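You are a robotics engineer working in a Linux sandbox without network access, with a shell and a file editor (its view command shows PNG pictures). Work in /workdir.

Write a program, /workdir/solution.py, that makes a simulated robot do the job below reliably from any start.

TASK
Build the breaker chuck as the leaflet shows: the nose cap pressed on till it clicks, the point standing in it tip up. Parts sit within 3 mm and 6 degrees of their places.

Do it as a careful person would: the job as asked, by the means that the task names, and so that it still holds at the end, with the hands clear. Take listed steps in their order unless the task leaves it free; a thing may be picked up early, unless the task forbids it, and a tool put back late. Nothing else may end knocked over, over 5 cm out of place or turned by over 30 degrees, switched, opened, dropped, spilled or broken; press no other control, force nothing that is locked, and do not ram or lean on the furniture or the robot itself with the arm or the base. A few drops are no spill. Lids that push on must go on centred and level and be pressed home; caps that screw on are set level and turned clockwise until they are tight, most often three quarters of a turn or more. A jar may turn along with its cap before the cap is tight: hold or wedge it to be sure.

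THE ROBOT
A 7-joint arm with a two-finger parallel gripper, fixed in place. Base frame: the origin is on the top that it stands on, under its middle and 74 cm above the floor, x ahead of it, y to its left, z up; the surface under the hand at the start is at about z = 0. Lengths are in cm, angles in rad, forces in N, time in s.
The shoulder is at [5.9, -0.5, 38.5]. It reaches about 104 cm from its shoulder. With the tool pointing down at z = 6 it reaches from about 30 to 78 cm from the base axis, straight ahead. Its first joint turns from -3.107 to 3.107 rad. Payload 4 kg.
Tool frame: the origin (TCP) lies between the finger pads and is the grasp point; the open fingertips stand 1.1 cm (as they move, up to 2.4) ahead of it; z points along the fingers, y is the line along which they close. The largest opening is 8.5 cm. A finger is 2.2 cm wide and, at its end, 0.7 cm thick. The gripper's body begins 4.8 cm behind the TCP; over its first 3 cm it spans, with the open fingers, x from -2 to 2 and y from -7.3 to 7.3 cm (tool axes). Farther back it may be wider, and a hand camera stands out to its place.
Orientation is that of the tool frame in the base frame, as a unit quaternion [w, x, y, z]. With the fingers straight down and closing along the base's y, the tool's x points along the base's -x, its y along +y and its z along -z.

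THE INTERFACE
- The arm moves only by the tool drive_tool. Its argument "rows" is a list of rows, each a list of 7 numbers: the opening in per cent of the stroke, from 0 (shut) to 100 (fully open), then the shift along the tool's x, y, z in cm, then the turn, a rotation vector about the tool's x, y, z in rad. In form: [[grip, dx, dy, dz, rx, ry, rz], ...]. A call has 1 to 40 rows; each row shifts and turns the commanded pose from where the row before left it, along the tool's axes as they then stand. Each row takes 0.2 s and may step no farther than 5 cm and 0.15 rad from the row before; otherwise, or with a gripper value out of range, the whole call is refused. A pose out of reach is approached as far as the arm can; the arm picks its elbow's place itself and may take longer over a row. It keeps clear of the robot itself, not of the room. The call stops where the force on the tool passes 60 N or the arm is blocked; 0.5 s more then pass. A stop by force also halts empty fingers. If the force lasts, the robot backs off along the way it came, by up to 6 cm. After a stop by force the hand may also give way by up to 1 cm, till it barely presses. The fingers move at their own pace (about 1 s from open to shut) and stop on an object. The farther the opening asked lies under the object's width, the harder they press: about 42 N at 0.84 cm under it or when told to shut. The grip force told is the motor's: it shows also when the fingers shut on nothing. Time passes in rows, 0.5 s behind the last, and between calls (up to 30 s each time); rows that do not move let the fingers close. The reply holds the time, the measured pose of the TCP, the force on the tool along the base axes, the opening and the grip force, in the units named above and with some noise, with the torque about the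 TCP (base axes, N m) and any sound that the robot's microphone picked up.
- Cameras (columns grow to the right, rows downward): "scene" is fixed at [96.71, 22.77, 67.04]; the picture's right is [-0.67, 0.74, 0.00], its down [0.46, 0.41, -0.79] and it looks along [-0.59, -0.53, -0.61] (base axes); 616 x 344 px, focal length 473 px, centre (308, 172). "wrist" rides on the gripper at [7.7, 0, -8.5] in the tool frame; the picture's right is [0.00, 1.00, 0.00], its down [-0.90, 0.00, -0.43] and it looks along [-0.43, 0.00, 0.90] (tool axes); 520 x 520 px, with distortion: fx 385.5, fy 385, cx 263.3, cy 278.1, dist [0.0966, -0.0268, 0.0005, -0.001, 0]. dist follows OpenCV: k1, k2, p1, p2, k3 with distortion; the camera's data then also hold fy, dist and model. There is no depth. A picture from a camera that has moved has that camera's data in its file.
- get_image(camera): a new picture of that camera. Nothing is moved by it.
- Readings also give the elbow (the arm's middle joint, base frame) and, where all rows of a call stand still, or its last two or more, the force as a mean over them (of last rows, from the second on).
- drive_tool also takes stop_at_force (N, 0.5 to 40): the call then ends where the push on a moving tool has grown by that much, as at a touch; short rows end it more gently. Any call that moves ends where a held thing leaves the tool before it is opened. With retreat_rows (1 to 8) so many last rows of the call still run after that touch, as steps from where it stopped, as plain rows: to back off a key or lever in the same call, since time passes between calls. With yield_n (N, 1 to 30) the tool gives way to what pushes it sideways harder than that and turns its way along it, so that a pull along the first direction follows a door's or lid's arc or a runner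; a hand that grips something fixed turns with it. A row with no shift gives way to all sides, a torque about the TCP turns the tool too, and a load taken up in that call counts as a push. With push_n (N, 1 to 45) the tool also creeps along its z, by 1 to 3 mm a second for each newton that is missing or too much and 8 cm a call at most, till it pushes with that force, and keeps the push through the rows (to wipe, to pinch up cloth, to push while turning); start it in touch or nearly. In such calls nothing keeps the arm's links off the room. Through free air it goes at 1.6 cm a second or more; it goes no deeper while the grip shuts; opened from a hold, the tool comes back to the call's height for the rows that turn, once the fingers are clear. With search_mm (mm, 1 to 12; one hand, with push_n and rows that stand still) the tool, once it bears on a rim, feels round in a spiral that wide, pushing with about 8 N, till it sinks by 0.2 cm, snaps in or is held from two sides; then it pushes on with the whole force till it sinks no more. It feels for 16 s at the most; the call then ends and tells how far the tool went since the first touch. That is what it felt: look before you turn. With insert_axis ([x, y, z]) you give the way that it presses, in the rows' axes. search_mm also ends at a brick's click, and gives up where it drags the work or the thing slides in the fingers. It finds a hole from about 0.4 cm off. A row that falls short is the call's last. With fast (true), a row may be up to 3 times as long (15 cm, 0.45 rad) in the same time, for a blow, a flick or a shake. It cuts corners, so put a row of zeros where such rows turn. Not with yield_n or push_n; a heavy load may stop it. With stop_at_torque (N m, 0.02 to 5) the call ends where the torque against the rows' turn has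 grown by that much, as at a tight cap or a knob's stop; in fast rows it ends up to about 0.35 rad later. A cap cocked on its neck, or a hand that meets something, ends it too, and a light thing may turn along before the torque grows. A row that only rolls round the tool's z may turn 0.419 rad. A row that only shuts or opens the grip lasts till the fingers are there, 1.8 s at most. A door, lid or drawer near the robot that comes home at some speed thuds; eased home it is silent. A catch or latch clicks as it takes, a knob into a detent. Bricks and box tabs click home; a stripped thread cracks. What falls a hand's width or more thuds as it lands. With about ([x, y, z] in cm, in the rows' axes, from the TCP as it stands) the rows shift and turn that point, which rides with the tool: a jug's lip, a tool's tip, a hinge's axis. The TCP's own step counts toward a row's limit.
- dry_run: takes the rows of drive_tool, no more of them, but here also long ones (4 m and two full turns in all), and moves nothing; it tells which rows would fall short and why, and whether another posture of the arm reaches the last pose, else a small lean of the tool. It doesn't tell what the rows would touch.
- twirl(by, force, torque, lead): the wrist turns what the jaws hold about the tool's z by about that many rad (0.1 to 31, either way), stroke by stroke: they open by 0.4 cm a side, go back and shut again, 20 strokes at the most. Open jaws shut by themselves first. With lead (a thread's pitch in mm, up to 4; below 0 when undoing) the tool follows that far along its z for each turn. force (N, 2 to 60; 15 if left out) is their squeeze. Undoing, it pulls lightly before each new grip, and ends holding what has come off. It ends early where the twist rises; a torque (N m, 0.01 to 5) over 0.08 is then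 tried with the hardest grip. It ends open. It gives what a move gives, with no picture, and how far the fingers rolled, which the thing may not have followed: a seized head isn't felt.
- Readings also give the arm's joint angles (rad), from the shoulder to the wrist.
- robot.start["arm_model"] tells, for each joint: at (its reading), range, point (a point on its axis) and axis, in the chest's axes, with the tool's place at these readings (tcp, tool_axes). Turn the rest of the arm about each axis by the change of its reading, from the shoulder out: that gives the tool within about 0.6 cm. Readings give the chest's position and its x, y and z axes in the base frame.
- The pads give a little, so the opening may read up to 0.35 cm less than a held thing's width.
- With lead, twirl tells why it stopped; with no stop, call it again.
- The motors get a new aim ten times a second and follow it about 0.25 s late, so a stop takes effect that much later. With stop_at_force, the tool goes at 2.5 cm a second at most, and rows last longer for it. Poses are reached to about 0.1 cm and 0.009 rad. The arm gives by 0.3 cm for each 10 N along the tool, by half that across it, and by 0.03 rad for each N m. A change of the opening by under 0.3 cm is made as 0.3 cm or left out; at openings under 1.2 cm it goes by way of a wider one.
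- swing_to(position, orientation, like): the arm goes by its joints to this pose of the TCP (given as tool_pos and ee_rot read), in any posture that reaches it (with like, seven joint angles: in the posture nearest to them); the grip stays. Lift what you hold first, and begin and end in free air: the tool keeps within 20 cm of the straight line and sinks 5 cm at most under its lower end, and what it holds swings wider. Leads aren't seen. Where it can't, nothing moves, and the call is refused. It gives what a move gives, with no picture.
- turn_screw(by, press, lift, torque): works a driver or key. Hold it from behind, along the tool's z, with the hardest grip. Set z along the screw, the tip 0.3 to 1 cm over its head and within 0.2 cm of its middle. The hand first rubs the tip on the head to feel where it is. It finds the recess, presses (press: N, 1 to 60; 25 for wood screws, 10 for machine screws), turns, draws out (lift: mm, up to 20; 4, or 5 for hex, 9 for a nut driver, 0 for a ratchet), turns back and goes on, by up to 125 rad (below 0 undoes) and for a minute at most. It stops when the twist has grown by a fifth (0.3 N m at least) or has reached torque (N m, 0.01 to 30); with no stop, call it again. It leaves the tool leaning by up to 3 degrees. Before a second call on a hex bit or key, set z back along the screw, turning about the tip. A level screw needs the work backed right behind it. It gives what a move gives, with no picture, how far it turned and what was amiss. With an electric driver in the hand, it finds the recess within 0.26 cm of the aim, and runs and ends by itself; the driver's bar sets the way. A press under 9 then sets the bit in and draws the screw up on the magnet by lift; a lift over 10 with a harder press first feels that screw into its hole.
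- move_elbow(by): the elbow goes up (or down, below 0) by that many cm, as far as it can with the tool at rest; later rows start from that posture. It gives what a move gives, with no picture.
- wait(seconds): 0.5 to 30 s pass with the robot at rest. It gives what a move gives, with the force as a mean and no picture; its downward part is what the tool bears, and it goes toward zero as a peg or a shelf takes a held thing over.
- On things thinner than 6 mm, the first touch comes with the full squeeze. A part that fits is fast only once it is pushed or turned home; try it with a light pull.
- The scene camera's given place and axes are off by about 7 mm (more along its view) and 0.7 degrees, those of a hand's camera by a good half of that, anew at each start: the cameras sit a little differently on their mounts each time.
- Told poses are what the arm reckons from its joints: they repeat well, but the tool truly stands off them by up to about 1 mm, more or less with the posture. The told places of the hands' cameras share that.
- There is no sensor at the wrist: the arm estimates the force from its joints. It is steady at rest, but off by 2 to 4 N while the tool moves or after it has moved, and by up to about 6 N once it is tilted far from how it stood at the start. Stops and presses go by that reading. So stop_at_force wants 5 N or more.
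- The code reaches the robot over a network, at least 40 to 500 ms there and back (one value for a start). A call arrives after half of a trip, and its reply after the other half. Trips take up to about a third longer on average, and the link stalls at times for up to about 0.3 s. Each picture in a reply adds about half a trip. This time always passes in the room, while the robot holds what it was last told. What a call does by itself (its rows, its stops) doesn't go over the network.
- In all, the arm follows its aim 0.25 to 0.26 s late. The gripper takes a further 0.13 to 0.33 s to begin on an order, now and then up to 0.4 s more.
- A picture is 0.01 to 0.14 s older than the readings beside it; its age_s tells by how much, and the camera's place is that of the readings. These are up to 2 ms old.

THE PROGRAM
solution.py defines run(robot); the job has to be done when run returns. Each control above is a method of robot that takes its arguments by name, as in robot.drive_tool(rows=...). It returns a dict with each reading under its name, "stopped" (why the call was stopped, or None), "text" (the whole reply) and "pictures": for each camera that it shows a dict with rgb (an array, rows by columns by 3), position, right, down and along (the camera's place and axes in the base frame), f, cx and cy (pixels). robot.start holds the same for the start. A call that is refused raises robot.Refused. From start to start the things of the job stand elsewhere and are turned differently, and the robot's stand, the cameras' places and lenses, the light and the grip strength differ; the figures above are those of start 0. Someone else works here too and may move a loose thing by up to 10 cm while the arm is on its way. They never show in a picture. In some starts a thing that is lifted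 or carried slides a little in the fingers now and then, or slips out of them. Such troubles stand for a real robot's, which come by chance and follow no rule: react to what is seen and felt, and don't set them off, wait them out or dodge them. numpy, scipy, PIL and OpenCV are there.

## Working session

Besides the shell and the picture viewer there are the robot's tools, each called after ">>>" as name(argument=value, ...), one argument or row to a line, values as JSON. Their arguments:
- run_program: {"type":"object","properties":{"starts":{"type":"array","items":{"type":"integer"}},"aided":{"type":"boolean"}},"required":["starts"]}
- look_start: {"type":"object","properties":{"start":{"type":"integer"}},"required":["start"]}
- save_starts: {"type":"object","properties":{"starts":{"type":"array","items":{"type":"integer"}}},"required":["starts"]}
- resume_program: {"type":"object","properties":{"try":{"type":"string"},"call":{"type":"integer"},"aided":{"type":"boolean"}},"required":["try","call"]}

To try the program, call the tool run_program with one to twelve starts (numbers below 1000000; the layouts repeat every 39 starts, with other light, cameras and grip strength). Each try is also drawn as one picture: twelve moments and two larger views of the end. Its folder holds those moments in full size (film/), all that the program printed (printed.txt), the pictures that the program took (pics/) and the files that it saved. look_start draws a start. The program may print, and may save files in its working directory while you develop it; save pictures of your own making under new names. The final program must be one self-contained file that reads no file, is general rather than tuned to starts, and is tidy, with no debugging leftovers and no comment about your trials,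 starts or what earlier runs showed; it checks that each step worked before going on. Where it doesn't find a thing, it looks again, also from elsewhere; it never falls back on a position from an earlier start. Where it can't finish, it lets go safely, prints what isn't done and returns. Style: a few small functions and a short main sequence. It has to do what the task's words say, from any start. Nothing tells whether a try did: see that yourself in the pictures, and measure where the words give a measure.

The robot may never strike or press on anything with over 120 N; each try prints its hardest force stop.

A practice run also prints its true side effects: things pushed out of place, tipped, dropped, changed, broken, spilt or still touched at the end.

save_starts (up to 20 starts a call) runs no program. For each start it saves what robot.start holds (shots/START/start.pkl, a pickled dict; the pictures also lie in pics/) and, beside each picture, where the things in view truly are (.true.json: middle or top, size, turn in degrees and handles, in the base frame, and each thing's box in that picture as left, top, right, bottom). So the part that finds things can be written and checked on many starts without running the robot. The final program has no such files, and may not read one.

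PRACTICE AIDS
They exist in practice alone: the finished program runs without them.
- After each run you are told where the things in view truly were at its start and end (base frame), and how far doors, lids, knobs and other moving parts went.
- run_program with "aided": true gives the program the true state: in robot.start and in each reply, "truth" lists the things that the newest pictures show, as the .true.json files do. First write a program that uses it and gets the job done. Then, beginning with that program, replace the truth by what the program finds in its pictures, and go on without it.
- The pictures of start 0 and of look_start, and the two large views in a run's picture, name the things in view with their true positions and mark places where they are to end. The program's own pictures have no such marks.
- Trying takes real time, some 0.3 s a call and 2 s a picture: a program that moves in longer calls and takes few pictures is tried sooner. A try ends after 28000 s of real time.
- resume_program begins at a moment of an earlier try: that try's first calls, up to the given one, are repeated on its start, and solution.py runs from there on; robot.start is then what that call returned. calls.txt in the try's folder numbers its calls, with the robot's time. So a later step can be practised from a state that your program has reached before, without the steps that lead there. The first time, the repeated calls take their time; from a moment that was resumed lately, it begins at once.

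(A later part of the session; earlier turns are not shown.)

```bash
cd /workdir; cat src/60_survey.py
```

```text
# ---------------------------------------------------------------- looking round

YAWS = np.arange(-180, 180, 15) * DEG
SURE, LIKELY = 0.58, 0.45       # merits of a find


def look_at(arm, where, place, distance, slant=0.0, sides=(0.0,)):
    """A wrist picture of the place from about this distance, slanting by this angle to one of these sides."""
    options = np.array(list(product(YAWS, np.arange(-25, 70, 10) * DEG, (1, 1.2))))
    tools = np.array([pose(place) @ tool_turn(a, t) @ pose(-apply(CAMERA, k * distance * Z))
                      for a, t, k in options])
    wanted = np.array([np.cos(slant) * Z + np.sin(slant) * level(side) for side in sides])
    cost = arm.model.cost(tools, [0], hand_balls(STROKE), obstacles(where))
    cost += 12 * (1 - (-(tools @ CAMERA)[:, :3, 2] @ wanted.T).max(1)) + 0.5 * options[:, 1] ** 2 + 3 * options[:, 2]
    if not np.isfinite(cost.min()):
        raise Setback("there is no place to look from")
    note("look", place, options[cost.argmin()] / [DEG, DEG, 1], cost.min() - 3)  # DEV
    if arm.opening < STROKE:
        arm.grip(STROKE)
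    arm.travel(tools[cost.argmin()], where)
    return arm.look()


def flanking(T, turn=0.0):
    """The two directions square to a pose's x axis, turned by this angle."""
    return heading(T[:3, 1]) + turn + np.array([0, np.pi])


def alone(view, where, thing):
    """The view without all the other things, but for the rack if the thing may be on it."""
    but = [thing, RACK] if thing in (*ROLLERS, POINT) else [thing]
    return view.without([(other, T) for other, T in obstacles(where, *but) if other is not UNSEEN], 2)


def find_anywhere(view, where, thing, rests=(UPRIGHT,)):
    near, radius = (where[SPINDLE][:3, 3], 60) if SPINDLE in where else (np.array([40, 10]), 70)
    found = best_of(find(alone(view, where, thing), thing, near, radius, rest) for rest in rests)
    note("spot", thing.name, found.merit, *([found.pose[:3, 3], lean(found.pose) / DEG] if found.merit else []), level=1)  # DEV
    return Find(found.merit + 0.15 * (thing is SPINDLE), found.pose)


def loose(where):
    """The parts that stand upright on the bench."""
    return [part for part in STEPS if part in where and where[part][2, 3] < 0.1]


def spot(view, where, things):
    """Brings what is known of these upright things up to date with the picture."""
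    for thing in things:
        known, clear = thing in where, alone(view, where, thing)
        if not known or in_sight(clear, thing, where[thing]):
            found = find(clear, thing, where[thing][:3, 3], 6) if known else find_anywhere(view, where, thing)
            note("refresh", thing.name, found.merit, *([found.pose[:3, 3], found.pose[:3, 3] - where[thing][:3, 3], 0] if known and found.merit else []), level=1 if known else 2)  # DEV
            if found.merit > (LIKELY if known and thing is SPINDLE else SURE):
                where[thing] = found.pose


def outlooks(arm, where):
    """Pictures of what is under the hand, then of the whole bench."""
    if SPINDLE in where:
        middle = where[SPINDLE][:3, 3]
        places = [middle + r * level(a * DEG) for r, n in ((14, 3), (28, 6)) for a in np.arange(n) * 360 / n]
    else:
        places = [arm.model.foot + 45 * level(a * DEG) for a in (30, 0, -30, 60, 90, -65)]
    for i, place in enumerate([arm.tool[:3, 3] * [1, 1, 0], *places]):
        with suppress(Setback):
            view = look_at(arm, where, place, 50 if i else 40)
            spot(view, where, loose(where))
            yield view
        if i % 4 == 1:
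            yield arm.overlook()


def inspect(arm, where, part, T):
    """Looks closely from two sides at what may be the part at this pose. Returns the find that suits both best."""
    def agreement(finds):
        middles = [part.middle(found.pose) for found in finds if found.merit]
        gap = np.linalg.norm(middles[0] - middles[1]) if len(middles) == 2 else 1
        return sum(found.merit for found in finds) - 0.3 * min(gap, 1)

    views = []
    for side in heading(T[:3, 2]) + np.array([0, np.pi]):
        with suppress(Setback):
            view = look_at(arm, {**where, part: T}, part.middle(T), 17 + 2 * part.size, 28 * DEG, [side])
            views.append(alone(view, where, part))
    finds = [[find(view, part, part.middle(T), 7, rest) for view in views] for rest in part.rests + part.odd_rests]
    record("inspect", part=part.name, where={k.name: v for k, v in where.items()}, T=T, views=[(v.camera, np.packbits(v.blind)) for v in views])  # DEV
    note("inspect", part.name, [agreement(pair) for pair in finds], [f.merit for f in max(finds, key=agreement)], truth(arm, part)[:34])  # DEV
    return best_of(max(finds, key=agreement))


def search(arm, where, thing):
    """Looks from place to place until the thing is found and noted. False if it isn't."""
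    best, inspected = best_of([]), []
    for view in outlooks(arm, where):
        found = find_anywhere(view.without(inspected, 4), where, thing, getattr(thing, "rests", [UPRIGHT]))
        if thing in STEPS and found.merit > 0.35:
            inspected.append((thing, found.pose))
            found = inspect(arm, where, thing, found.pose)
        best = best_of([best, found])
        if best.merit > SURE:
            break
    if best.merit > LIKELY:
        where[thing] = best.pose
    return thing in where


def spindle_in(view, T, span):
    """The spindle's pose as this picture shows it, the pockets' direction included."""
    fits = [fit(view, SPINDLE, T @ pose(turn=a * Z), span) for a in (0, np.pi / 2)]
    return max(fits, key=lambda F: edge_match(view, SPINDLE, F))


def calibrate(arm, where):
    """Measures the spindle from several sides, and with it how the camera sits on the hand."""
    outward, sightings = heading(where[SPINDLE][:3, 3] - arm.model.foot), []
    for side, slant, distance in ((0, 0, 28), (-100, 25, 25), (0, 40, 22), (100, 25, 25)):
        view = look_at(arm, where, where[SPINDLE][:3, 3] + 4 * Z, distance, slant * DEG, [outward + side * DEG])
        T = spindle_in(view, where[SPINDLE], [1.4, 1.4, 0.4, 0.008, 0.008, 0.04])
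        note("calib", T[:3, 3], heading(T[:3, 0]) / DEG, edge_match(view, SPINDLE, T))  # DEV
        if edge_match(view, SPINDLE, T) > 0.45:
            sightings.append((view, T, arm.tool))
    if len(sightings) < 3:
        del where[SPINDLE]
        raise Setback("the spindle can't be measured")
    marks = np.vstack([rectangle(4.5, 4.5, 1.5)[::6, :3], circle(1, TUBE_TOP)[::6, :3], circle(2, 3.6)[::6, :3]])
    first = sightings[0][1]
    flip = [pose(turn=np.pi / 2 * round(turn_between(T, first)[2] / (np.pi / 2)) * Z) for _, T, _ in sightings]
    pixels = [view.project(apply(T @ F, marks)) for (view, T, _), F in zip(sightings, flip)]

    def misses(x):
        for view, _, tool in sightings:
            view.camera = tool @ CAMERA @ pose(x[:3], x[3:6])
        P = apply(pose([x[6], x[7], 0], x[8] * Z), marks)
        found = [view.project(P) - uv for (view, _, _), uv in zip(sightings, pixels)]
        return np.r_[np.ravel(found) / 2, x[:3] / 0.4, x[3:6] / 0.008]

    x = least_squares(misses, np.r_[np.zeros(6), first[:2, 3], heading(first[:3, 0])], x_scale="jac").x
    note("mount", x[:3], x[3:6] / DEG, "spindle", x[6:8], x[8] / DEG, "rms px", 2 * misses(x)[:-6].std())  # DEV
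    arm.mount = CAMERA @ pose(x[:3], x[3:6])
    turns = [pose([x[6], x[7], 0], (x[8] + a) * Z) for a in (0, np.pi / 2)]
    where[SPINDLE] = max(turns, key=lambda T: sum(edge_match(view, SPINDLE, T) for view, _, _ in sightings))
    note("pockets", [sum(edge_match(view, SPINDLE, T) for view, _, _ in sightings) for T in turns])  # DEV


def stock_rack(arm, where):
    """Finds which end of the rack holds the point, and notes the parts that stand in it."""
    for turn in (0, 0.8, -0.8):
        view = look_at(arm, where, where[RACK][:3, 3] + 6 * Z, 38, 25 * DEG, flanking(where[RACK], turn))
        rack = find(view, RACK, where[RACK][:3, 3], 7)
        if rack.merit < LIKELY:
            continue
        ends = [rack.pose @ pose(turn=a * Z) for a in (0, np.pi)]
        merits = [merit(view, POINT, fit(view, POINT, T @ pose(POINT.in_rack), [0.4, 0.4, 0, 0, 0, 0])) for T in ends]
        note("rack ends", merits, rack.merit, rack.pose[:3, 3] - where[RACK][:3, 3])  # DEV
        if max(merits) > min(merits) + 0.15:
            where[RACK] = ends[np.argmax(merits)]
            where.update({part: where[RACK] @ pose(part.in_rack) for part in STEPS if part.in_rack})
            return
    del where[RACK]
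    raise Setback("the point isn't seen in the rack")


def survey(arm, where):
    """Finds everything on the bench and measures the spindle closely."""
    things = [SPINDLE, RACK, LEAFLET, BUFFER, SLEEVE, SPRING, RING, CAP]
    if not where:
        spot(View(arm.robot.start["pictures"]["scene"]), where, things)
        arm.rise(43 - arm.aim[2, 3])
    for thing in things:
        if thing not in where and not search(arm, where, thing):
            raise Setback(f"the {thing.name} is nowhere to be seen")
        if thing is SPINDLE:
            # the scene camera errs for all things much as it does for the spindle
            view, before = look_at(arm, where, where[SPINDLE][:3, 3], 55), dict(where)
            spot(view, where, [SPINDLE])
            error = before[SPINDLE][:3, 3] - where[SPINDLE][:3, 3]
            where.update({other: shifted(T, -error) for other, T in before.items() if other is not SPINDLE})
            spot(view, where, things[1:])
        if thing is LEAFLET:
            stock_rack(arm, where)
    calibrate(arm, where)
```

```bash
cd /workdir; cat src/70_job.py
```

```text
# ---------------------------------------------------------------- choosing a grasp

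ABOVE = 8.0     # height from which the hand looks at a part before it takes it
RELEASE = 1.5   # how far over a part's width the fingers open to let it go


def grasp_pose(grip, tilt):
    """The tool's pose in the part's frame, with the camera towards x."""
    corner = 1.1 * (abs(np.cos(tilt)) + abs(np.sin(tilt)))
    pad = (grip.low + corner) * Z - np.sign(tilt) * max(corner - grip.bite, 0) * X
    return pose(pad) @ tool_turn(0, tilt) @ pose([0, grip.offset, 1.1 - fingertip(grip.width)])


def seats(arm, where, part):
    """The poses that the part may have in the chuck, and a cost for each."""
    if part not in ROLLERS:
        return [(where[SPINDLE] @ pose(part.seat * Z, a * Z), 0) for a in YAWS]
    pockets = [where[SPINDLE] @ pose(turn=a * Z) @ pose([POCKET_X, 0, part.seat]) for a in (0, np.pi)]
    pockets.sort(key=lambda T: -np.linalg.norm(T[:3, 3] - arm.model.foot))
    taken = [where[other] for other in ROLLERS if other is not part and other in where]
    return [(T @ pose(turn=a * Z), 10 * i) for i, T in enumerate(pockets) for a in (0, np.pi)
            if all(apart(T, other) > 2 for other in taken)]


def best_seat(arm, where, held, posture=None):
    """The seat that the hand reaches best with the part held like this, and its cost."""
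    part, grip = held.part, held.grip
    if grip.drop is None:
        return None, np.inf
    options, top = seats(arm, where, part), part.entry - part.seat
    cost = arm.model.cost(held.tool_at(np.array([T for T, _ in options])), [grip.drop + 0.1, top + 1, top + 5],
                          hand_balls(grip.width + 0.6), obstacles(where, part), posture)
    cost += [extra for _, extra in options]
    return options[cost.argmin()][0], cost.min()


def plan_grasp(arm, where, part):
    """The best tool pose to take the part, and how it will be held. A hold that can't put it in comes last."""
    standing, plans = abs(where[part][2, 2]) > 0.5, []
    for grip, end in product(part.grips if standing else part.side_grips, (UPRIGHT, part.flip)):
        for tilt in np.array(grip.tilts) * DEG:
            grasp = part.frame(grip) @ grasp_pose(grip, tilt)
            tools = np.array([where[part] @ end @ pose(turn=a * Z) @ grasp for a in YAWS])
            tools = tools[(np.abs(tools[:, 2, 1]) < 0.1) & (tools[:, 2, 2] < -0.45)]
            if not len(tools):
                continue
            cost = arm.model.cost(tools, [0, 3, ABOVE], hand_balls(grip.width + grip.spare),
                                  obstacles(where, part), arm.joints)
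            if part in ROLLERS and part in racked(where):
                cost += 5 * (1 - np.abs(tools[:, :3, 1] @ where[RACK][:3, 1]))
            if np.isfinite(cost.min()):
                held = Held(part, grip, inv(grasp if part.two_way else end @ grasp))
                onward = min(best_seat(arm, where, held)[1], 30 + 12 * held.pose[2, 2])
                liking = (2 if tilt > 0 or not standing else 6) * abs(tilt - grip.tilts[0] * DEG)
                plans.append((cost.min() + onward + liking * (1 if standing else 0.2), tools[cost.argmin()], held))
                note("option", tilt / DEG, cost.min(), onward, level=2)  # DEV
    if not plans:
        del where[part]
        raise Setback(f"the fingers can't get at the {part.name}")
    best = min(plans, key=lambda plan: plan[0])  # DEV
    note("plan", part.name, where[part][:3, 3], "lean", lean(where[part]) / DEG, "cost", best[0], "tilt", (np.pi - lean(best[2].pose)) / DEG, "yaw", heading(-np.cross(best[1][:3, 1], Z)) / DEG)  # DEV
    return min(plans, key=lambda plan: plan[0])[1:]


# ---------------------------------------------------------------- taking a part

def racked(where):
    return [part for part in STEPS
            if part.in_rack and part in where and apart(where[part], where[RACK] @ pose(part.in_rack)) < 0.1]


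def locate(view, where, part):
    """Measures the part anew in a close picture. False if it isn't there or rests in another way."""
    stock = racked(where)
    spot(view, where, [other for other in loose(where) if other is not part])
    if part in stock:
        where[RACK] = fit(view.without([(p, where[p]) for p in stock]), RACK, where[RACK], [1.2, 1.2, 0, 0, 0, 0.06])
        where.update({p: where[RACK] @ pose(p.in_rack) for p in stock})
        note("rack", where[RACK][:3, 3], edge_match(view, RACK, where[RACK]), "part", edge_match(view, part, where[part]))  # DEV
        return edge_match(view, part, where[part]) > 0.2
    view, middle = alone(view, where, part), part.middle(where[part])
    as_known = shifted(where[part], -middle * [1, 1, 0])
    found, *rivals = [find(view, part, middle, 13, rest) for rest in [as_known, *part.rests]]
    note("close", part.name, found.merit, *([found.pose[:3, 3], lean(found.pose) / DEG] if found.merit else []), [f.merit for f in rivals])  # DEV
    where[part] = found.pose
    return found.merit > max(LIKELY - 0.05, best_of(rivals).merit - 0.12)


def hover(arm, where, part):
    """Brings the open hand over the part. Returns the tool's pose for the grasp, and how it will hold."""
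    if part not in where and not search(arm, where, part):
        # the next try looks at the one place that the search leaves out
        where[part] = seats(arm, where, part)[0][0]
        raise Setback(f"the {part.name} is nowhere to be seen")
    for looks in range(5):
        tool, held = plan_grasp(arm, where, part)
        opening, over = min(held.grip.width + held.grip.spare, STROKE), shifted(tool, ABOVE * Z)
        if arm.opening != opening:
            arm.grip(opening)
        if looks and apart(over, arm.aim) < 1 and np.linalg.norm(turn_between(over, arm.aim)) < 0.3:
            return tool, held
        arm.travel(over, where)
        if not locate(arm.look(), where, part):
            break
    del where[part]
    raise Setback(f"the {part.name} isn't where it was thought to be")


def sight_between_fingers(arm, held):
    """Makes sure that the part is still there, and learns how far along its line of sight the camera errs."""
    view, part = arm.look(), held.part
    T = arm.tool @ held.pose
    ray = unit(apply(T, part.height * Z) - view.eye)
    pivot = pose(T[:3, 3], Rotation.align_vectors([ray, arm.tool[:3, 1]], [Z, Y], [1e3, 1])[0].as_matrix())
    F = fit(view, part, T, [0.2, 0.3, 0.4, 0, 0, 0], pivot)
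    note("between", (F[:3, 3] - T[:3, 3]) @ pivot[:3, :3], edge_match(view, part, F), truth(arm, part))  # DEV
    if edge_match(view, part, F) < 0.2:
        raise Setback(f"the {part.name} isn't between the fingers")
    held.bias = (F[:3, 3] - T[:3, 3]) @ ray * ray @ arm.tool[:3, :3]


def take(arm, where, part):
    """Grips the part and lifts it."""
    tool, held = hover(arm, where, part)
    arm.move(shifted(tool, (ABOVE - 1) * Z))
    reached = arm.move(shifted(tool, 1.5 * Z), 0.5, force=10) and arm.move(tool, 0.25, force=8)
    if part not in racked(where):
        del where[part]
    if not reached:
        short = arm.tool[2, 3] - tool[2, 3]
        if short > 0.8:
            raise Setback(f"the fingers met something at the {part.name}")
        held.pose = inv(shifted(tool, short * Z)) @ tool @ held.pose
    if not part.in_rack:
        sight_between_fingers(arm, held)
    arm.grip(held.grip.width - held.grip.squeeze)
    note("gripped", arm.width, arm.reply["grip_force"], "off", (inv(tool) @ arm.tool)[:3, 3])  # DEV
    if arm.width < held.grip.width - 0.5 and held.grip.squeeze == 1:
        where.pop(part, None)
        raise Setback(f"the fingers missed the {part.name}")
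    arm.held = held
    arm.rise(3, 0.6)
    arm.rise(ABOVE - 3, 2)
    watch(arm)
    where.pop(part, None)


def watch(arm):
    """Makes sure that the part is in the hand, and follows it if it has slid or turned. Returns the picture."""
    view, held = arm.look(), arm.held
    part, grip = held.part, held.grip
    flat = min(arm.width / part.width, 1) if part in (BUFFER, CAP) and grip.width == part.width else 1
    shape = copy(part)
    shape.edges = [edge * np.tile([1, flat, 1], 2) for edge in part.edges]
    T, y = arm.tool @ shifted(held.pose, held.bias), arm.tool[:3, 1]
    pivot = pose(apply(arm.tool, (fingertip(grip.width) - 1.1) * Z),
                 Rotation.align_vectors([y, (T @ part.frame(grip))[:3, 2]], [Y, Z])[0].as_matrix())
    play = np.array([0.07, 0.06, 0.04, 0.003, 0.01, 0]) + 0.04 * bool(grip.offset) * np.r_[0, 0, 0, 1, 1, 0]
    slips = [(0, 0), (0.07, [0, 0, 1.6, 0, 0, 0])] + [(0.15, [0.25, 0, 0.3, 0, 0.21, 0])] * (not part.in_rack)
    fits = [(doubt, fit(view, shape, T, play + slip, pivot)) for doubt, slip in slips[:1 if grip.endwise else 3]]
    found = max((Find(edge_match(view, shape, F) - doubt, F) for doubt, F in fits), key=lambda f: f.merit)
    record("hand", part=part.name, hold=held.pose, bias=held.bias, tool=arm.tool, mount=arm.mount, width=arm.width)  # DEV
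    D = inv(pivot) @ found.pose @ inv(T) @ pivot  # DEV
    note("in hand", D[:3, 3], turn_between(np.eye(4), D)[1] / DEG, [edge_match(view, shape, F) for _, F in fits], "w", arm.width, arm.reply["grip_force"], truth(arm, part), "SLID" * int(found.pose is not fits[0][1]))  # DEV
    if (found.merit < 0.25) if grip.squeeze < 1 else (arm.width < grip.width - 0.5):
        arm.held = None
    if not arm.held or found.merit < 0.15:
        raise Setback(f"the {part.name} isn't where it should be in the hand")
    held.pose = shifted(inv(arm.tool) @ found.pose, -held.bias)
    return view


def free_places(arm, where):
    """Handy spots on the bench with room round them, the best first."""
    spots = np.array([arm.model.foot + r * level(a * DEG) for r in (45, 52, 59, 66) for a in range(-60, 91, 6)])
    room = np.min([shape.distance(apply(inv(T), spots + Z)) for shape, T in obstacles(where)], axis=0)
    far = np.linalg.norm(spots - where[SPINDLE][:3, 3], axis=1)
    return spots[np.argsort(far + 5 * np.maximum(12 - room, 0))[:6]]


def set_down(arm, where):
    """Puts the held part on a free spot: upright if the hand can (the point in its rack), else on its side."""
    where.pop(arm.held.part, None)
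    held, spots = arm.held, free_places(arm, where)
    part, opening = held.part, held.grip.width + RELEASE
    rests = [(spot, UPRIGHT, 0) for spot in ([apply(where[RACK], part.in_rack)] if part is POINT else spots)]
    rests += [(spot, part.tipped(90) @ pose(turn=a * Z), 20) for spot in spots for a in (0, np.pi)]
    places = np.array([pose(spot, a * Z) @ rest for spot, rest, _ in rests for a in YAWS])
    cost = arm.model.cost(held.tool_at(places), [0.2, 3, ABOVE], hand_balls(opening), obstacles(where), arm.joints)
    cost += np.repeat([extra + 0.1 * i for i, (_, _, extra) in enumerate(rests)], len(YAWS))
    cost += 2 * (places[:, :3, 2] * unit(places[:, :3, 3] - arm.model.foot)).sum(1)
    if not np.isfinite(cost.min()):
        raise Setback(f"there is no room to put the {part.name} down")
    place = places[cost.argmin()]
    note("set down", place[:3, 3], lean(place) / DEG, cost.min())  # DEV
    arm.travel(shifted(held.tool_at(place), 6 * Z), where)
    arm.move(shifted(held.tool_at(place), -0.05 * Z), 0.15, force=7)
    arm.let_go(opening)
    where[part] = place
    arm.rise(ABOVE + part.height - held.grip.low, 2)


# ---------------------------------------------------------------- putting it in

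def line_up(arm, where, seat):
    """Brings the held part just over its rim. Returns the tool's pose for the seat."""
    held = arm.held
    over = (held.part.entry - held.part.seat + 0.6) * Z
    tool = held.tool_at(seat)
    for _ in range(3):
        arm.move(shifted(tool, over), 1.0, force=10)
        view = watch(arm)
        hidden = [(part, T) for part, T in {**where, held.part: arm.tool @ held.pose}.items() if part in STEPS]
        spindle = fit(view.without(hidden, rim=3), SPINDLE, where[SPINDLE], [0.1, 0.1, 0.05, 0.002, 0.002, 0.002])
        place = apply(spindle @ inv(where[SPINDLE]), seat[:3, 3] + over) - over
        tool = held.tool_at(pose(place, seat[:3, :3]))
        note("line up", place + over - (arm.tool @ held.pose)[:3, 3], "spindle", spindle[:3, 3] - where[SPINDLE][:3, 3], "aim off", arm.tool[:3, 3] - arm.aim[:3, 3], turn_between(arm.aim, arm.tool) / DEG)  # DEV
        if apart(shifted(tool, over), arm.aim) < 0.35:
            arm.move(shifted(tool, over), 0.2)
            return tool
    raise Setback(f"the {held.part.name} can't be lined up")


def push_home(arm, tool):
    """Goes down to the tool pose unless something bears. Returns how far short of it the tool ends."""
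    for force in (7, 10):
        through = arm.move(shifted(tool, -0.1 * Z), 0.2, force=force)
        note("push", arm.tool[:3, 3] - tool[:3, 3], arm.reply["ft_force"], arm.width, through)  # DEV
        if through or arm.tool[2, 3] - tool[2, 3] < 0.15:
            break
    return arm.tool[2, 3] - tool[2, 3]


def put_in(arm, where, seat):
    """Carries the held part to its seat, lowers it in and lets go. A roller comes in from the side."""
    held = arm.held
    part, grip = held.part, held.grip
    over = (part.entry - part.seat + 0.6) * Z
    aside = (seat[:3, 3] - where[SPINDLE][:3, 3]) * [1, 1, 0] / POCKET_X
    arm.travel(shifted(held.tool_at(seat), over + aside + (9.5 if part in ROLLERS else 3.5) * Z), where)
    watch(arm)
    where[part] = seat
    if part in ROLLERS and not arm.move(shifted(held.tool_at(seat), over + aside + Z), force=12):
        raise Setback("the hand met something at the spindle")
    well_in = np.clip(0.7 * (part.entry - part.seat - grip.drop), 0.3, 2)
    if not any(push_home(arm, shifted(line_up(arm, where, seat), grip.drop * Z)) < short
               for short in (0.3, well_in, well_in)):
        raise Setback(f"the {part.name} doesn't go in")
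    arm.let_go(grip.width + RELEASE)
    arm.move(shifted(arm.aim, 2 * Z + 0.7 * aside), 0.7)
    arm.rise(max(TUBE_TOP + 1, part.seat + part.height) + 3 - arm.aim[2, 3] + fingertip(arm.width))


def shows_seated(view, where, part, seat):
    """Whether the picture shows the part's upper edges at this seat, and no better higher up."""
    shape = copy(part)
    shape.edges = [edge for edge in part.edges if edge[0, 2] > 0.3]
    shape.distance = lambda P: np.minimum(part.distance(P), SPINDLE.distance(apply(inv(where[SPINDLE]) @ seat, P)))
    shifts = grid([0.1, 0.1, 0.8], [0.05] * 3) + 0.7 * Z
    support = view.support(placed(seen(view, shape, seat), seat @ poses(np.c_[shifts, 0 * shifts])))
    here, higher = support[shifts[:, 2] < 0.22].max(), support[shifts[:, 2] > 0.42].max()
    note("check", part.name, here, [higher])  # DEV
    return here > max(0.38, higher - 0.05)


def press(arm, where, part, force, turns):
    """Presses a ring down the spindle with both fingertips, once for each of these turns of the hand."""
    opening, clear = 2.0 if part is CAP else 3.1, TUBE_TOP + 1.5 - part.seat
    top = pose(where[SPINDLE][:3, 3] + (part.seat + part.height + fingertip(opening)) * Z)
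    arm.grip(opening)
    for turn in turns:
        tools = np.array([top @ tool_turn(a, 0) for a in flanking(where[SPINDLE], turn * DEG)])
        cost = arm.model.cost(tools, [0, clear], hand_balls(opening), obstacles(where, SPINDLE, *STEPS), arm.joints)
        tool = tools[cost.argmin()]
        arm.travel(shifted(tool, (clear + 2) * Z), where)
        arm.move(shifted(tool, clear * Z), 1.0, force=10)
        arm.move(shifted(tool, -0.04 * force * Z), 0.12, force=force)
        note("press", part.name, part.seat + arm.tool[2, 3] - tool[2, 3], arm.reply["ft_force"], arm.width, arm.heard, truth(arm, part))  # DEV
        arm.move(shifted(tool, (clear + 2) * Z), 1.0)


def is_seated(arm, where, part):
    """Whether the part is seen in its seat, looking aslant from up to three sides. If not, it counts as lost.

    A ring that isn't seen there at once may hang on the tube, and is pressed down from two directions.
    """
    for turn in (0, 0.6, -0.6):
        view = look_at(arm, where, part.middle(where[part]), 20 + part.seat + part.height / 2,
                       50 * DEG, flanking(where[SPINDLE], turn))
        record("check", part=part.name, where={k.name: v for k, v in where.items()}, tool=arm.tool, mount=arm.mount, width=arm.width, seat=where[part]); note(truth(arm, part))  # DEV
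        if shows_seated(view, where, part, where[part]):
            return True
        if turn == 0 and not part.in_rack:
            press(arm, where, part, 12, (0, 90))
    del where[part]
    return False


def press_cap(arm, where):
    """Presses the cap on until it clicks."""
    for force, turn in ((22, 0), (30, 90), (38, 45)):
        press(arm, where, CAP, force, [turn])
        if "snap" in arm.heard or "click" in arm.heard:
            return
    raise Setback("the nose cap doesn't click")


# ---------------------------------------------------------------- the job

def back_off(arm, where):
    """After a setback: finds out whether the hand still holds anything, and lifts it into free air."""
    with suppress(Setback):
        if arm.held:
            watch(arm)
    lowest = arm.aim @ (arm.held.pose if arm.held else pose(fingertip(arm.width) * Z))
    with suppress(Setback):
        arm.rise(TUBE_TOP + 4 - lowest[2, 3], 1.5)


def persist(arm, where, step, *what):
    """Does a step, anew after each setback."""
    for tries_left in reversed(range(10)):
        try:
            return step(arm, where, *what)
        except Setback as setback:
            note("SETBACK", setback, *[truth(arm, p) for p in what], level=-1)  # DEV
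            state(arm, where, "setback " + " ".join(p.name for p in what))  # DEV
            back_off(arm, where)
            if not tries_left:
                raise


def install(arm, where, part):
    """Gets the part into its seat from wherever it is, by way of the bench if it needs another grip."""
    for _ in range(5):
        if arm.held:
            set_down(arm, where)
        at_spindle = part in where and np.linalg.norm((where[part] - where[SPINDLE])[:2, 3]) < 3
        if at_spindle and is_seated(arm, where, part):
            return
        state(arm, where, part.name)  # DEV
        take(arm, where, part)
        seat, cost = best_seat(arm, where, arm.held, arm.joints)
        if np.isfinite(cost):
            put_in(arm, where, seat)
    raise Setback(f"the {part.name} won't stay in its seat")


def run(robot):
    arm, where, to_do = Arm(robot), {}, list(STEPS)
    try:
        persist(arm, where, survey)
        while to_do:
            arm.heard = ""
            persist(arm, where, install, to_do[0])
            if to_do[0] is CAP:
                persist(arm, where, press_cap)
            to_do.pop(0)
        print("The chuck is built.")
    except (Setback, robot.Refused) as setback:
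        print(f"Stopped: {setback}. Not done: {', '.join(part.name for part in to_do)}.")
        if arm.held:
            with suppress(Setback):
                set_down(arm, where)
    arm.rise(5)
```

```bash
cd /workdir; ls; ls dev; cat dev/build.py; cat dev/x6.py; cat dev/g9.py; cat dev/g7.py; cat dev/ed.py; cat dev/lg.sh; cat dev/pv.py
```

```text
dev
pics
runs
shots
solution.py
src
src_v1
src_v2
src_v3
src_v4
start0
view
base.py
build.py
c1.py
col.py
common.py
crop.py
devtail.py
dims.py
e1.py
e2.py
e3.py
e4.py
e5.py
ed.py
f1.py
f2.py
f3.py
f4.py
f5.py
f6.py
f7.py
fallen.pkl
fix0.npy
g1.py
g2.py
g3.py
g4.py
g5.py
g6.py
g7.py
g8.py
g9.py
h1.py
h2.py
h3.py
h4.py
h5.py
lay.py
lg.sh
looks.pkl
m1.py
m2.py
m3.py
m4.py
mont.py
plate.py
pv.py
s1.py
s10.py
s11.py
s12.py
s2.py
s3.py
s4.py
s5.py
s6.py
s7.py
s8.py
s9.py
sheet.py
slides.py
stats.py
t1.py
t2.py
t3.py
t4.py
v1.py
vis.py
x1.py
x2.py
x3.py
x4.py
x5.py
x6.py
"""build.py [final] | build.py EXPERIMENT.py RUN_DIR CALL"""
import glob, sys, pickle, re
src = ''.join(open(f).read() for f in sorted(glob.glob('/workdir/src/*.py')))
if 'final' in sys.argv: src = ''.join(l for l in src.splitlines(True) if '# DEV' not in l)
else:
    tail = open('/workdir/dev/devtail.py').read()
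    if len(sys.argv) > 1:
        exp = open(sys.argv[1]).read()
        if len(sys.argv) > 2:
            d, n = sys.argv[2], int(sys.argv[3]); s = int(re.search(r'start(\d+)', d).group(1))
            start = {k: v for k, v in pickle.load(open(f'/workdir/shots/{s}/start.pkl', 'rb')).items() if k != 'pictures'}
            st = [r for r in pickle.load(open(d + '/records.pkl', 'rb')) if r['n'] <= n and r['kind'] == 'state'][-1]
            if st['n'] != n: st = dict(st, n=n); st.pop('reply')
            exp = f'RESUME = {pickle.dumps((start, st))!r}\n' + exp
        tail = tail.replace('#EXPERIMENT', exp)
    src += tail
open('/workdir/solution.py', 'w').write(src); compile(src, 'solution.py', 'exec'); print(len(src.splitlines()), 'lines')
def run(robot):
    global put_in
    arm, where = Arm(robot), {}
    persist(arm, where, survey); state(arm, where, 'surveyed')
    rng = np.random.default_rng(int(abs(robot.start['tool_pos'][0]) * 1000 + robot.start['pictures']['wrist']['rgb'].mean() * 100))
    real, dropped = put_in, set()
    def put_in(arm, where, seat):
        held = arm.held; part = held.part
        if part in dropped: return real(arm, where, seat)
        dropped.add(part)
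        goal = held.tool_at(seat)[:3, 3] + (part.entry - part.seat + 0.6 + (9.5 if part in ROLLERS else 3.5)) * Z
        way = goal - arm.aim[:3, 3]; n = int(np.linalg.norm(way) / 3.5) + 1
        k = rng.integers(0, max(n - 2, 1)); rows = []
        for i in range(min(n, k + 3)):
            if i == k: arm.opening = min(held.grip.width + held.grip.spare, STROKE)
            rows.append(arm.row(way / n @ arm.aim[:3, :3]))
        arm.held = None
        arm.read(robot.drive_tool(rows=rows)); arm.rise(4); arm.look(); robot.get_image(camera='scene')
        note('DROPPED', part.name[-6:], truth(arm, part)[5:32], level=-1)
        raise Setback('x')
    def limited(step, *what):
        for i in range(5):
            try: return step(arm, where, *what) or True
            except Setback as why:
                if str(why) != 'x': note(' -', str(why)[:60], level=-1)
                state(arm, where, 'setback'); back_off(arm, where)
        note('FAILED', *[p.name for p in what], level=-1)
        if arm.held: set_down(arm, where)
        for p in what: where.pop(p, None)
    skip = ()
    for part in STEPS:
        arm.heard = ''
        if part in skip: continue
        ok = limited(install, part)
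        if ok and part is CAP: ok = limited(press_cap)
        if not ok and part in (RING, SPRING, BUFFER): skip = {RING: (SPRING, BUFFER, SLEEVE), SPRING: (BUFFER,), BUFFER: ()}[part]
"""reliability of find on the true rest, and of the choice, in recorded inspections"""
from g7 import *
import g7
rows=[]
for lab,part,t,r,views in inspections(sys.argv[1],sys.argv[2] if len(sys.argv)>2 else ''):
    rests=part.rests+part.odd_rests
    F=[[g7.find(v,part,part.middle(r['T']),7,rest) for v in views] for rest in rests]
    def right(f):
        if not f.merit: return False
        d=np.linalg.norm(part.middle(f.pose)-t['centre']); a=lean(f.pose)/DEG; tilt=t['tilt']
        ok=abs(a-tilt)<9 or part.two_way and abs(180-a-tilt)<9
        if abs(tilt-90)<10:
            dy=abs(wrap((heading(f.pose[:3,2])-(t['yaw']+90)*DEG)*(1+part.two_way)))/(1+part.two_way)
            ok=ok and dy<.2
        return ok and d<.6
    best=g7.best_of(max(F,key=lambda p:agreement(part,p))) if 'agreement' in globals() else None
    hits=[any(right(p[i]) for p in F) for i in (0,1)]
    tm=[max([p[i].merit for p in F if right(p[i])]+[0]) for i in (0,1)]; fm=[max([p[i].merit for p in F if not right(p[i])]+[0]) for i in (0,1)]
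    te=[max([edge_match(views[i],part,p[i].pose) for p in F if right(p[i])]+[0]) for i in (0,1)]; fe=[max([edge_match(views[i],part,p[i].pose) for p in F if p[i].merit and not right(p[i])]+[0]) for i in (0,1)]
    print(f"{lab:13}",part.name[-6:],f"{t['tilt']:3} z{t['centre'][2]}",'merit',np.array(tm),np.array(fm),'edge',np.array(te),np.array(fe),flush=True)
"""inspection records: g7.py 'runs glob' part [show n]"""
from common import *
exec(_load()); note = record = lambda *a, **k: None
np.set_printoptions(precision=2, suppress=True, linewidth=250)
things = {t.name: t for t in [SPINDLE, RACK, LEAFLET, *STEPS]}
def inspections(pat, key=''):
    for d in sorted(glob.glob('runs/'+pat)):
        P=pics_of(d); done=set()
        for r in L(d+'/records.pkl'):
            if r['kind']!='inspect' or key not in r['part'] or len(r['views'])<2: continue
            part=things[r['part']]; k={'point':'breaker point'}.get(part.name,' '.join(part.name.split()[-2:]))
            ts=[t for t in r['truth'] if k in t['name'] and np.linalg.norm((t['centre']-part.middle(r['T']))[:2])<5]
            if not ts or (part.name,tuple(ts[0]['centre'])) in done: continue
            done.add((part.name,tuple(ts[0]['centre'])))
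            ns=[n for n in P.calls if n<=r['n']][-2:]; views=[]
            for n,(cam,blind) in zip(ns,r['views']):
                v=View(P[n]); v.camera=cam; v.blind=np.unpackbits(blind).reshape(v.blind.shape); views.append(v)
            yield f"{d[9:]} {r['n']}",part,ts[0],r,views
if __name__=='__main__':
    ims=[]
    for lab,part,t,r,views in inspections(sys.argv[1],sys.argv[2]):
        F=[[find(v,part,part.middle(r['T']),7,rest) for v in views] for rest in part.rests]
        print(lab,part.name[-6:],t['centre'],t['tilt'],t['yaw'],' | '.join(' '.join(f"{f.merit:.2f}(e{edge_match(v,part,f.pose):.2f})" if f.merit else '-' for f,v in zip(p,views)) for p in F))
        if lab.split()[-1] in sys.argv:
            ims+=[overlay(v,[placed(seen(v,part,f.pose),f.pose)],3,t['centre'],190,lab+f' {f.merit:.2f}') for p in F[1:3] for f,v in zip(p,views)]
    if ims: sheet('a',ims,4)
def sub(f, a, b):
    import glob
    f = glob.glob(f'/workdir/src/{f}*')[0]
    s = open(f).read(); assert s.count(a) == 1, (f, s.count(a), a); open(f, 'w').write(s.replace(a, b))
def swap(f, name, text):
    """replace a top-level def"""
    import glob, re
    f = glob.glob(f'/workdir/src/{f}*')[0]
    s = open(f).read(); m = re.search(rf'^def {name}\(.*?(?=\n\n\n|\Z)', s, re.S | re.M); assert m, name
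    open(f, 'w').write(s[:m.start()] + text.strip('\n') + ('\n' if m.end() == len(s) else '') + s[m.end():])
#!/bin/bash
# lg.sh RUN FROM TO [pattern to drop]
awk -F'[][]' -v a=$2 -v b=$3 '$2>=a && $2<=b' /workdir/runs/$1/log.txt | grep -v "refresh\|${4:-zzzz}" | sed 's/  */ /g' | cut -c1-${W:-200}
from common import *
exec(_load())
ims = []
for a in sys.argv[2:]:
    d, ns = a.split(':'); P = pics_of('runs/' + d)
    ims += [overlay(View(P[int(n)]), [], 1, label=f'{d} {n}') for n in ns.split(',')]
sheet('a', ims, int(sys.argv[1]))
```

```bash
cd /workdir; ls runs 2>/dev/null | tail -40; ls -d */ ; ls dev/*.py | head -80; cat dev/devhead.py 2>/dev/null | head -120
```

```text
015_start37
015_start9
016_start25
017_start25
018_start37
019_start37
020_start10
020_start11
020_start14
020_start15
020_start17
020_start19
020_start22
020_start23
020_start25
020_start36
020_start37
020_start9
021_start24
021_start26
021_start27
021_start28
022_start39
022_start41
022_start42
022_start43
022_start63
022_start65
022_start66
022_start67
022_start69
022_start70
022_start73
022_start77
023_start12
023_start16
023_start21
023_start29
023_start4
023_start7
dev/
pics/
runs/
shots/
src/
src_v1/
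src_v2/
src_v3/
src_v4/
start0/
view/
dev/base.py
dev/build.py
dev/c1.py
dev/col.py
dev/common.py
dev/crop.py
dev/devtail.py
dev/dims.py
dev/e1.py
dev/e2.py
dev/e3.py
dev/e4.py
dev/e5.py
dev/ed.py
dev/f1.py
dev/f2.py
dev/f3.py
dev/f4.py
dev/f5.py
dev/f6.py
dev/f7.py
dev/g1.py
dev/g2.py
dev/g3.py
dev/g4.py
dev/g5.py
dev/g6.py
dev/g7.py
dev/g8.py
dev/g9.py
dev/h1.py
dev/h2.py
dev/h3.py
dev/h4.py
dev/h5.py
dev/lay.py
dev/m1.py
dev/m2.py
dev/m3.py
dev/m4.py
dev/mont.py
dev/plate.py
dev/pv.py
dev/s1.py
dev/s10.py
dev/s11.py
dev/s12.py
dev/s2.py
dev/s3.py
dev/s4.py
dev/s5.py
dev/s6.py
dev/s7.py
dev/s8.py
dev/s9.py
dev/sheet.py
dev/slides.py
dev/stats.py
dev/t1.py
dev/t2.py
dev/t3.py
dev/t4.py
dev/v1.py
dev/vis.py
dev/x1.py
dev/x2.py
dev/x3.py
dev/x4.py
dev/x5.py
dev/x6.py
```

```bash
cd /workdir; cat dev/common.py | head -80; cat dev/g6.py; cat dev/g3.py; cat dev/devtail.py
```

```text
import pickle, json, glob, sys, time, os
__all__ = ["_load", "L", "pic", "overlay", "sheet", "run_dir", "pics_of", "pickle", "json", "glob", "sys", "time", "os", "np", "cv2"]
def _load(*pats):
    src = ''.join(open(f).read() for f in sorted(glob.glob('/workdir/src/*.py')) if not pats or os.path.basename(f)[:2] in pats)
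    return src
def L(f): return pickle.load(open(f, 'rb'))
def pic(f): return list(L(f)['pictures'].values())[0]
import numpy as np, cv2
def overlay(v, items, sc=3, centre=None, half=None, label=''):
    im = cv2.resize((255 * (v.rgb[:, :, ::-1] / 255) ** .8).astype(np.uint8), None, fx=sc, fy=sc, interpolation=cv2.INTER_CUBIC)
    im[cv2.resize(v.blind, None, fx=sc, fy=sc, interpolation=cv2.INTER_NEAREST) > 0, 2] += 40
    for P in items:
        for u in (v.project(P[:, :3]) + .5) * sc - .5:
            if np.abs(u).max() < 1e4: cv2.circle(im, (int(round(u[0])), int(round(u[1]))), 1, (0, 255, 0), -1)
    if centre is not None:
        h = half; u = (v.project(np.asarray(centre, float)) * sc).astype(int); u = np.clip(u, h, np.array(im.shape[1::-1]) - h)
        im = im[u[1] - h:u[1] + h, u[0] - h:u[0] + h].copy()
    cv2.putText(im, label, (4, 14), 0, .45, (0, 255, 255), 1)
    return im
def sheet(name, ims, n):
    ims = list(ims); H = max(i.shape[0] for i in ims); W = max(i.shape[1] for i in ims)
    ims = [cv2.copyMakeBorder(i, 0, H - i.shape[0], 0, W - i.shape[1], 0) for i in ims]
    while len(ims) % n: ims.append(np.zeros_like(ims[0]))
    cv2.imwrite('/workdir/view/' + name + '.png', np.vstack([np.hstack(ims[i:i + n]) for i in range(0, len(ims), n)]))
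def run_dir(r):
    return r if os.path.isdir(str(r)) else sorted(glob.glob(f'/workdir/runs/{int(r):03d}_*'))[0]
def pics_of(r):
    """call number -> picture dict"""
    d = run_dir(r); calls = [int(l.split()[0]) for l in open(d + '/calls.txt') if 'get_image' in l]
    fs = [f for f in sorted(glob.glob(d + '/pics/*.png'), key=lambda f: int(os.path.basename(f).split('_')[0])) if not os.path.basename(f).startswith('000')]
    if len(fs) != len(calls): print('mismatch', len(fs), len(calls))
    class P(dict):
        def __missing__(s, n):
            f = fs[calls.index(n)]; j = json.load(open(f[:-3] + 'json')); j['rgb'] = cv2.imread(f)[:, :, ::-1].copy(); j['file'] = f
            return j
    p = P(); p.calls = calls
    return p
"""margins of the true upright rest in close pictures"""
from common import *
import collections
exec(_load()); note = record = lambda *a, **k: None
np.set_printoptions(precision=2, suppress=True, linewidth=250)
things = {t.name: t for t in [SPINDLE, RACK, LEAFLET, *STEPS]}; A=collections.defaultdict(list)
for d, kind, p, cam, blind, items in L('dev/looks.pkl'):
    v = View(p); v.camera, v.blind = cam, blind
    for k, T in items:
        t=things[k]
        if t in STEPS and kind=='close': A[k].append([find(v,t,T[:3,3],5,r).merit for r in t.rests+t.odd_rests[1:3]])
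        if t in STEPS and kind!='close': A[k+' '+kind].append([merit(v,t,T)]*2)
for k,a in sorted(A.items()):
    a=np.array(a); print(k,len(a),'own',np.percentile(a[:,0],[0,20,50]),'worst margin',(a[:,:1]-a[:,1:]).min(0))
from common import *
exec(_load()); note = record = lambda *a, **k: None
things = {t.name: t for t in [SPINDLE, RACK, LEAFLET, *STEPS]}
def show(lab, v, part, c, tilt, extra=''):
    out=[]
    for rest in part.rests:
        q,T=find(v,part,np.array(c),8,[rest])
        if T is None: out.append('-'); continue
        m=apply(T,part.height/2*Z); out.append(f"{q:.2f} (e{edge_match(v,part,T):.2f} d{np.linalg.norm((m-c)[:2]):.1f})"+(f" y{heading(T[:3,2])/DEG:.0f}" if abs(T[2,2])<.5 else ''))
    print(f'{lab:20}',part.name[-6:],f"h{v.eye[2]:.0f} tilt {tilt} {extra}",' | '.join(out),flush=True)
for lab,name,p,cam,blind,t in L('dev/fallen.pkl'):
    if any(k in name for k in sys.argv[1:]):
        v=View(p); v.camera,v.blind=cam,blind
        show(lab,v,things[name],t['centre'],t['tilt'],t['yaw'])
P=pics_of('runs/022_start77'); st=[r for r in L('runs/022_start77/records.pkl') if r['kind']=='state'][0]
if 'sleeve' in sys.argv:
  for n,c,tilt in ((171,(45.98,33.41,2),180),(178,(45.98,33.41,2),180),(196,(61.5,7.1,2.7),90),(200,(61.5,7.1,2.7),90),(204,(61.5,7.1,2.7),90),(208,(61.5,7.1,2.7),90)):
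    v=View(P[n]); tool=v.camera@inv(CAMERA); v.camera=tool@st['mount']; show(str(n),v.without([(finger_shape(7.35),tool)]),SLEEVE,c,tilt)


np.set_printoptions(precision=2, suppress=True, linewidth=250)
_N = [0]; _LOG = []; ECHO = False
def note(*a, level=0):
    s = ' '.join(str(round(float(x), 2) if isinstance(x, (float, np.floating)) else np.array(x) if isinstance(x, list) and x and isinstance(x[0], (float, np.floating)) else x) for x in a)
    if level <= 1: _LOG.append(f'[{_N[0]}] {s}')
    if level < 0 or ECHO and level < 1: print(f'[{_N[0]}] {s}', flush=True)
_T = [[]]; _R = []
def record(kind, **kw): _R.append(dict(kind=kind, n=_N[0], truth=_T[0], **kw))
def state(arm, where, label):
    record('state', label=label, where={k.name: v.copy() for k, v in where.items()}, mount=arm.mount, opening=arm.opening, aim=arm.aim, tool=arm.tool, width=arm.width, reply={k: v for k, v in arm.reply.items() if k not in ('pictures', 'truth')})
def truth(arm, part):
    key = {'point': 'breaker point'}.get(part.name, ' '.join(part.name.split()[-2:]))
    ts = [t for t in _T[0] if key in t['name']]
    if not ts: return ''
    t = min(ts, key=lambda t: np.linalg.norm(np.array(t['centre']) - arm.tool[:3, 3]))
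    return f"TRUE {t['centre']} tilt {t['tilt']} in tool {apply(inv(arm.tool), t['centre'])}"
class _Spy:
    def __init__(s, r): s.r = r; s.start = r.start; s.Refused = r.Refused
    def __getattr__(s, k):
        def f(**kw):
            o = getattr(s.r, k)(**kw); _N[0] += 1
            if 'truth' in o: _T[0] = o['truth']
            if o.get('heard'): note('HEARD', o['heard'])
            if o.get('stopped'): note('STOP', o['stopped'][:110], level=1)
            return o
        return f
def resumed(robot):
    import pickle
    start, st = pickle.loads(RESUME)
    _N[0] = st['n']; robot.start = start
    arm = Arm(robot); arm.mount, arm.opening = st['mount'], st.get('opening', st['width'])
    arm.read(st['reply'], st['aim']) if 'reply' in st else arm.read(robot.wait(seconds=.5))
    things = {t.name: t for t in [SPINDLE, RACK, LEAFLET, *STEPS]}
    return arm, {things[k]: v for k, v in st['where'].items()}, st
#EXPERIMENT
_run = run
def run(robot):
    import traceback, time, pickle
    t = time.process_time()
    try: _run(_Spy(robot))
    except Exception: note(traceback.format_exc(), level=-1)
    pickle.dump(_R, open('records.pkl', 'wb')); open('log.txt', 'w').write('\n'.join(_LOG) + '\n')
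    print('calls', _N[0], 'cpu', round(time.process_time() - t))
```

```bash
cd /workdir; time python dev/g9.py '023_*'
```

```text
start12 41    roller  90 z0.6 merit [0.94 0.99] [0.43 0.54] edge [0.25 0.65] [0.36 0.39]
start12 92    roller  90 z0.6 merit [0.9  0.98] [0.47 0.54] edge [0.3  0.44] [0.3  0.33]
start16 42    roller  90 z0.6 merit [0.9  0.92] [0.48 0.5 ] edge [0.42 0.45] [0.31 0.28]
start16 110   roller  90 z0.6 merit [0.86 0.9 ] [0.46 0.47] edge [0.27 0.53] [0.32 0.28]
start16 182   g ring  11 z1.6 merit [0.73 0.72] [0.69 0.67] edge [0.64 0.64] [0.56 0.51]
start16 241   spring  90 z1.8 merit [0.66 0.61] [0.49 0.46] edge [0.65 0.71] [0.4  0.52]
start16 391   sleeve 180 z2.0 merit [0.66 0.8 ] [0.55 0.62] edge [0.71 0.76] [0.54 0.51]
start16 485   se cap 180 z0.9 merit [0.78 0.67] [0.66 0.65] edge [0.76 0.65] [0.61 0.57]
start16 521   se cap  90 z1.9 merit [0.44 0.65] [0.59 0.48] edge [0.59 0.73] [0.4  0.47]
start16 608   point  90 z0.9 merit [0.   0.72] [0.6  0.65] edge [0.   0.75] [0.58 0.72]
start21 43    roller  90 z0.6 merit [0.92 0.99] [0.52 0.51] edge [0.42 0.43] [0.33 0.26]
start21 330   g ring   0 z1.1 merit [0.8  0.64] [0.62 0.57] edge [0.76 0.78] [0.45 0.61]
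start21 373   spring   0 z1.2 merit [0.68 0.79] [0.66 0.68] edge [0.8  0.73] [0.68 0.6 ]
start21 397   spring  90 z1.8 merit [0.66 0.55] [0.51 0.53] edge [0.68 0.7 ] [0.4  0.47]
start21 451   r ring 180 z0.6 merit [0.95 0.71] [0.87 0.67] edge [0.91 0.75] [0.8  0.63]
start21 516   sleeve  90 z2.7 merit [0.   0.75] [0.66 0.43] edge [0.  0.7] [0.62 0.25]
start21 588   se cap   0 z0.9 merit [0.86 0.78] [0.79 0.73] edge [0.79 0.67] [0.69 0.55]
start21 641   point   0 z11.0 merit [0.   0.52] [0.45 0.35] edge [0.   0.71] [0.46 0.2 ]
start29 41    roller  90 z0.6 merit [0.88 0.86] [0.58 0.53] edge [0.56 0.62] [0.44 0.43]
start29 108   roller  90 z0.6 merit [0.9  0.64] [0.51 0.54] edge [0.28 0.45] [0.39 0.41]
start29 480   g ring   0 z1.1 merit [0.64 0.78] [0.54 0.62] edge [0.62 0.78] [0.43 0.53]
start29 529   spring   0 z1.2 merit [0.88 0.87] [0.76 0.74] edge [0.87 0.82] [0.66 0.63]
start29 579   r ring   0 z0.6 merit [0.86 0.73] [0.86 0.74] edge [0.89 0.88] [0.83 0.72]
start29 630   sleeve  90 z2.7 merit [0.47 0.66] [0.56 0.55] edge [0.7  0.62] [0.41 0.34]
start29 708   se cap   0 z0.9 merit [0.77 0.77] [0.75 0.72] edge [0.7  0.72] [0.6  0.57]
start29 789   point   0 z11.0 merit [0.   0.68] [0.38 0.58] edge [0.  0.8] [0.56 0.56]
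start29 887   point  90 z0.9 merit [0.   0.42] [0.79 0.7 ] edge [0.  0.5] [0.71 0.63]
start4 41     roller  90 z0.6 merit [0.74 0.9 ] [0.49 0.5 ] edge [0.28 0.46] [0.26 0.34]
start4 156    roller   0 z3.8 merit [0 0] [0.19 0.23] edge [0 0] [0.11 0.17]
start4 433    g ring   0 z1.1 merit [0.64 0.63] [0.63 0.54] edge [0.75 0.73] [0.66 0.5 ]
start4 484    spring   0 z1.2 merit [0.83 0.69] [0.75 0.71] edge [0.77 0.88] [0.63 0.74]
start4 648    r ring   0 z0.6 merit [0.9  0.81] [0.82 0.78] edge [0.85 0.86] [0.75 0.71]
start4 700    sleeve  35 z3.2 merit [0.6  0.43] [0.49 0.58] edge [0.61 0.61] [0.38 0.37]
start4 851    se cap  90 z1.9 merit [0.54 0.64] [0.78 0.57] edge [0.4  0.47] [0.71 0.65]
start7 45     roller  90 z0.6 merit [0.93 0.99] [0.52 0.43] edge [0.5  0.52] [0.34 0.21]
start7 257    roller   0 z4.4 merit [0 0] [0.24 0.38] edge [0 0] [0.18 0.36]
start7 372    g ring  11 z1.6 merit [0.56 0.69] [0.59 0.6 ] edge [0.71 0.55] [0.78 0.45]
start7 424    spring   0 z1.2 merit [0.7  0.74] [0.73 0.7 ] edge [0.79 0.84] [0.68 0.71]
start7 474    r ring   0 z0.6 merit [0.95 0.81] [0.88 0.75] edge [0.91 0.8 ] [0.8  0.71]
start7 527    sleeve  90 z2.7 merit [0.72 0.  ] [0.55 0.77] edge [0.66 0.  ] [0.43 0.71]
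start7 585    se cap   0 z0.9 merit [0.83 0.87] [0.76 0.79] edge [0.7  0.78] [0.59 0.65]
start7 638    point  90 z0.9 merit [0.45 0.  ] [0.8  0.71] edge [0.43 0.  ] [0.79 0.59]
real	2m31.439s
user	2m29.215s
sys	0m0.864s
```

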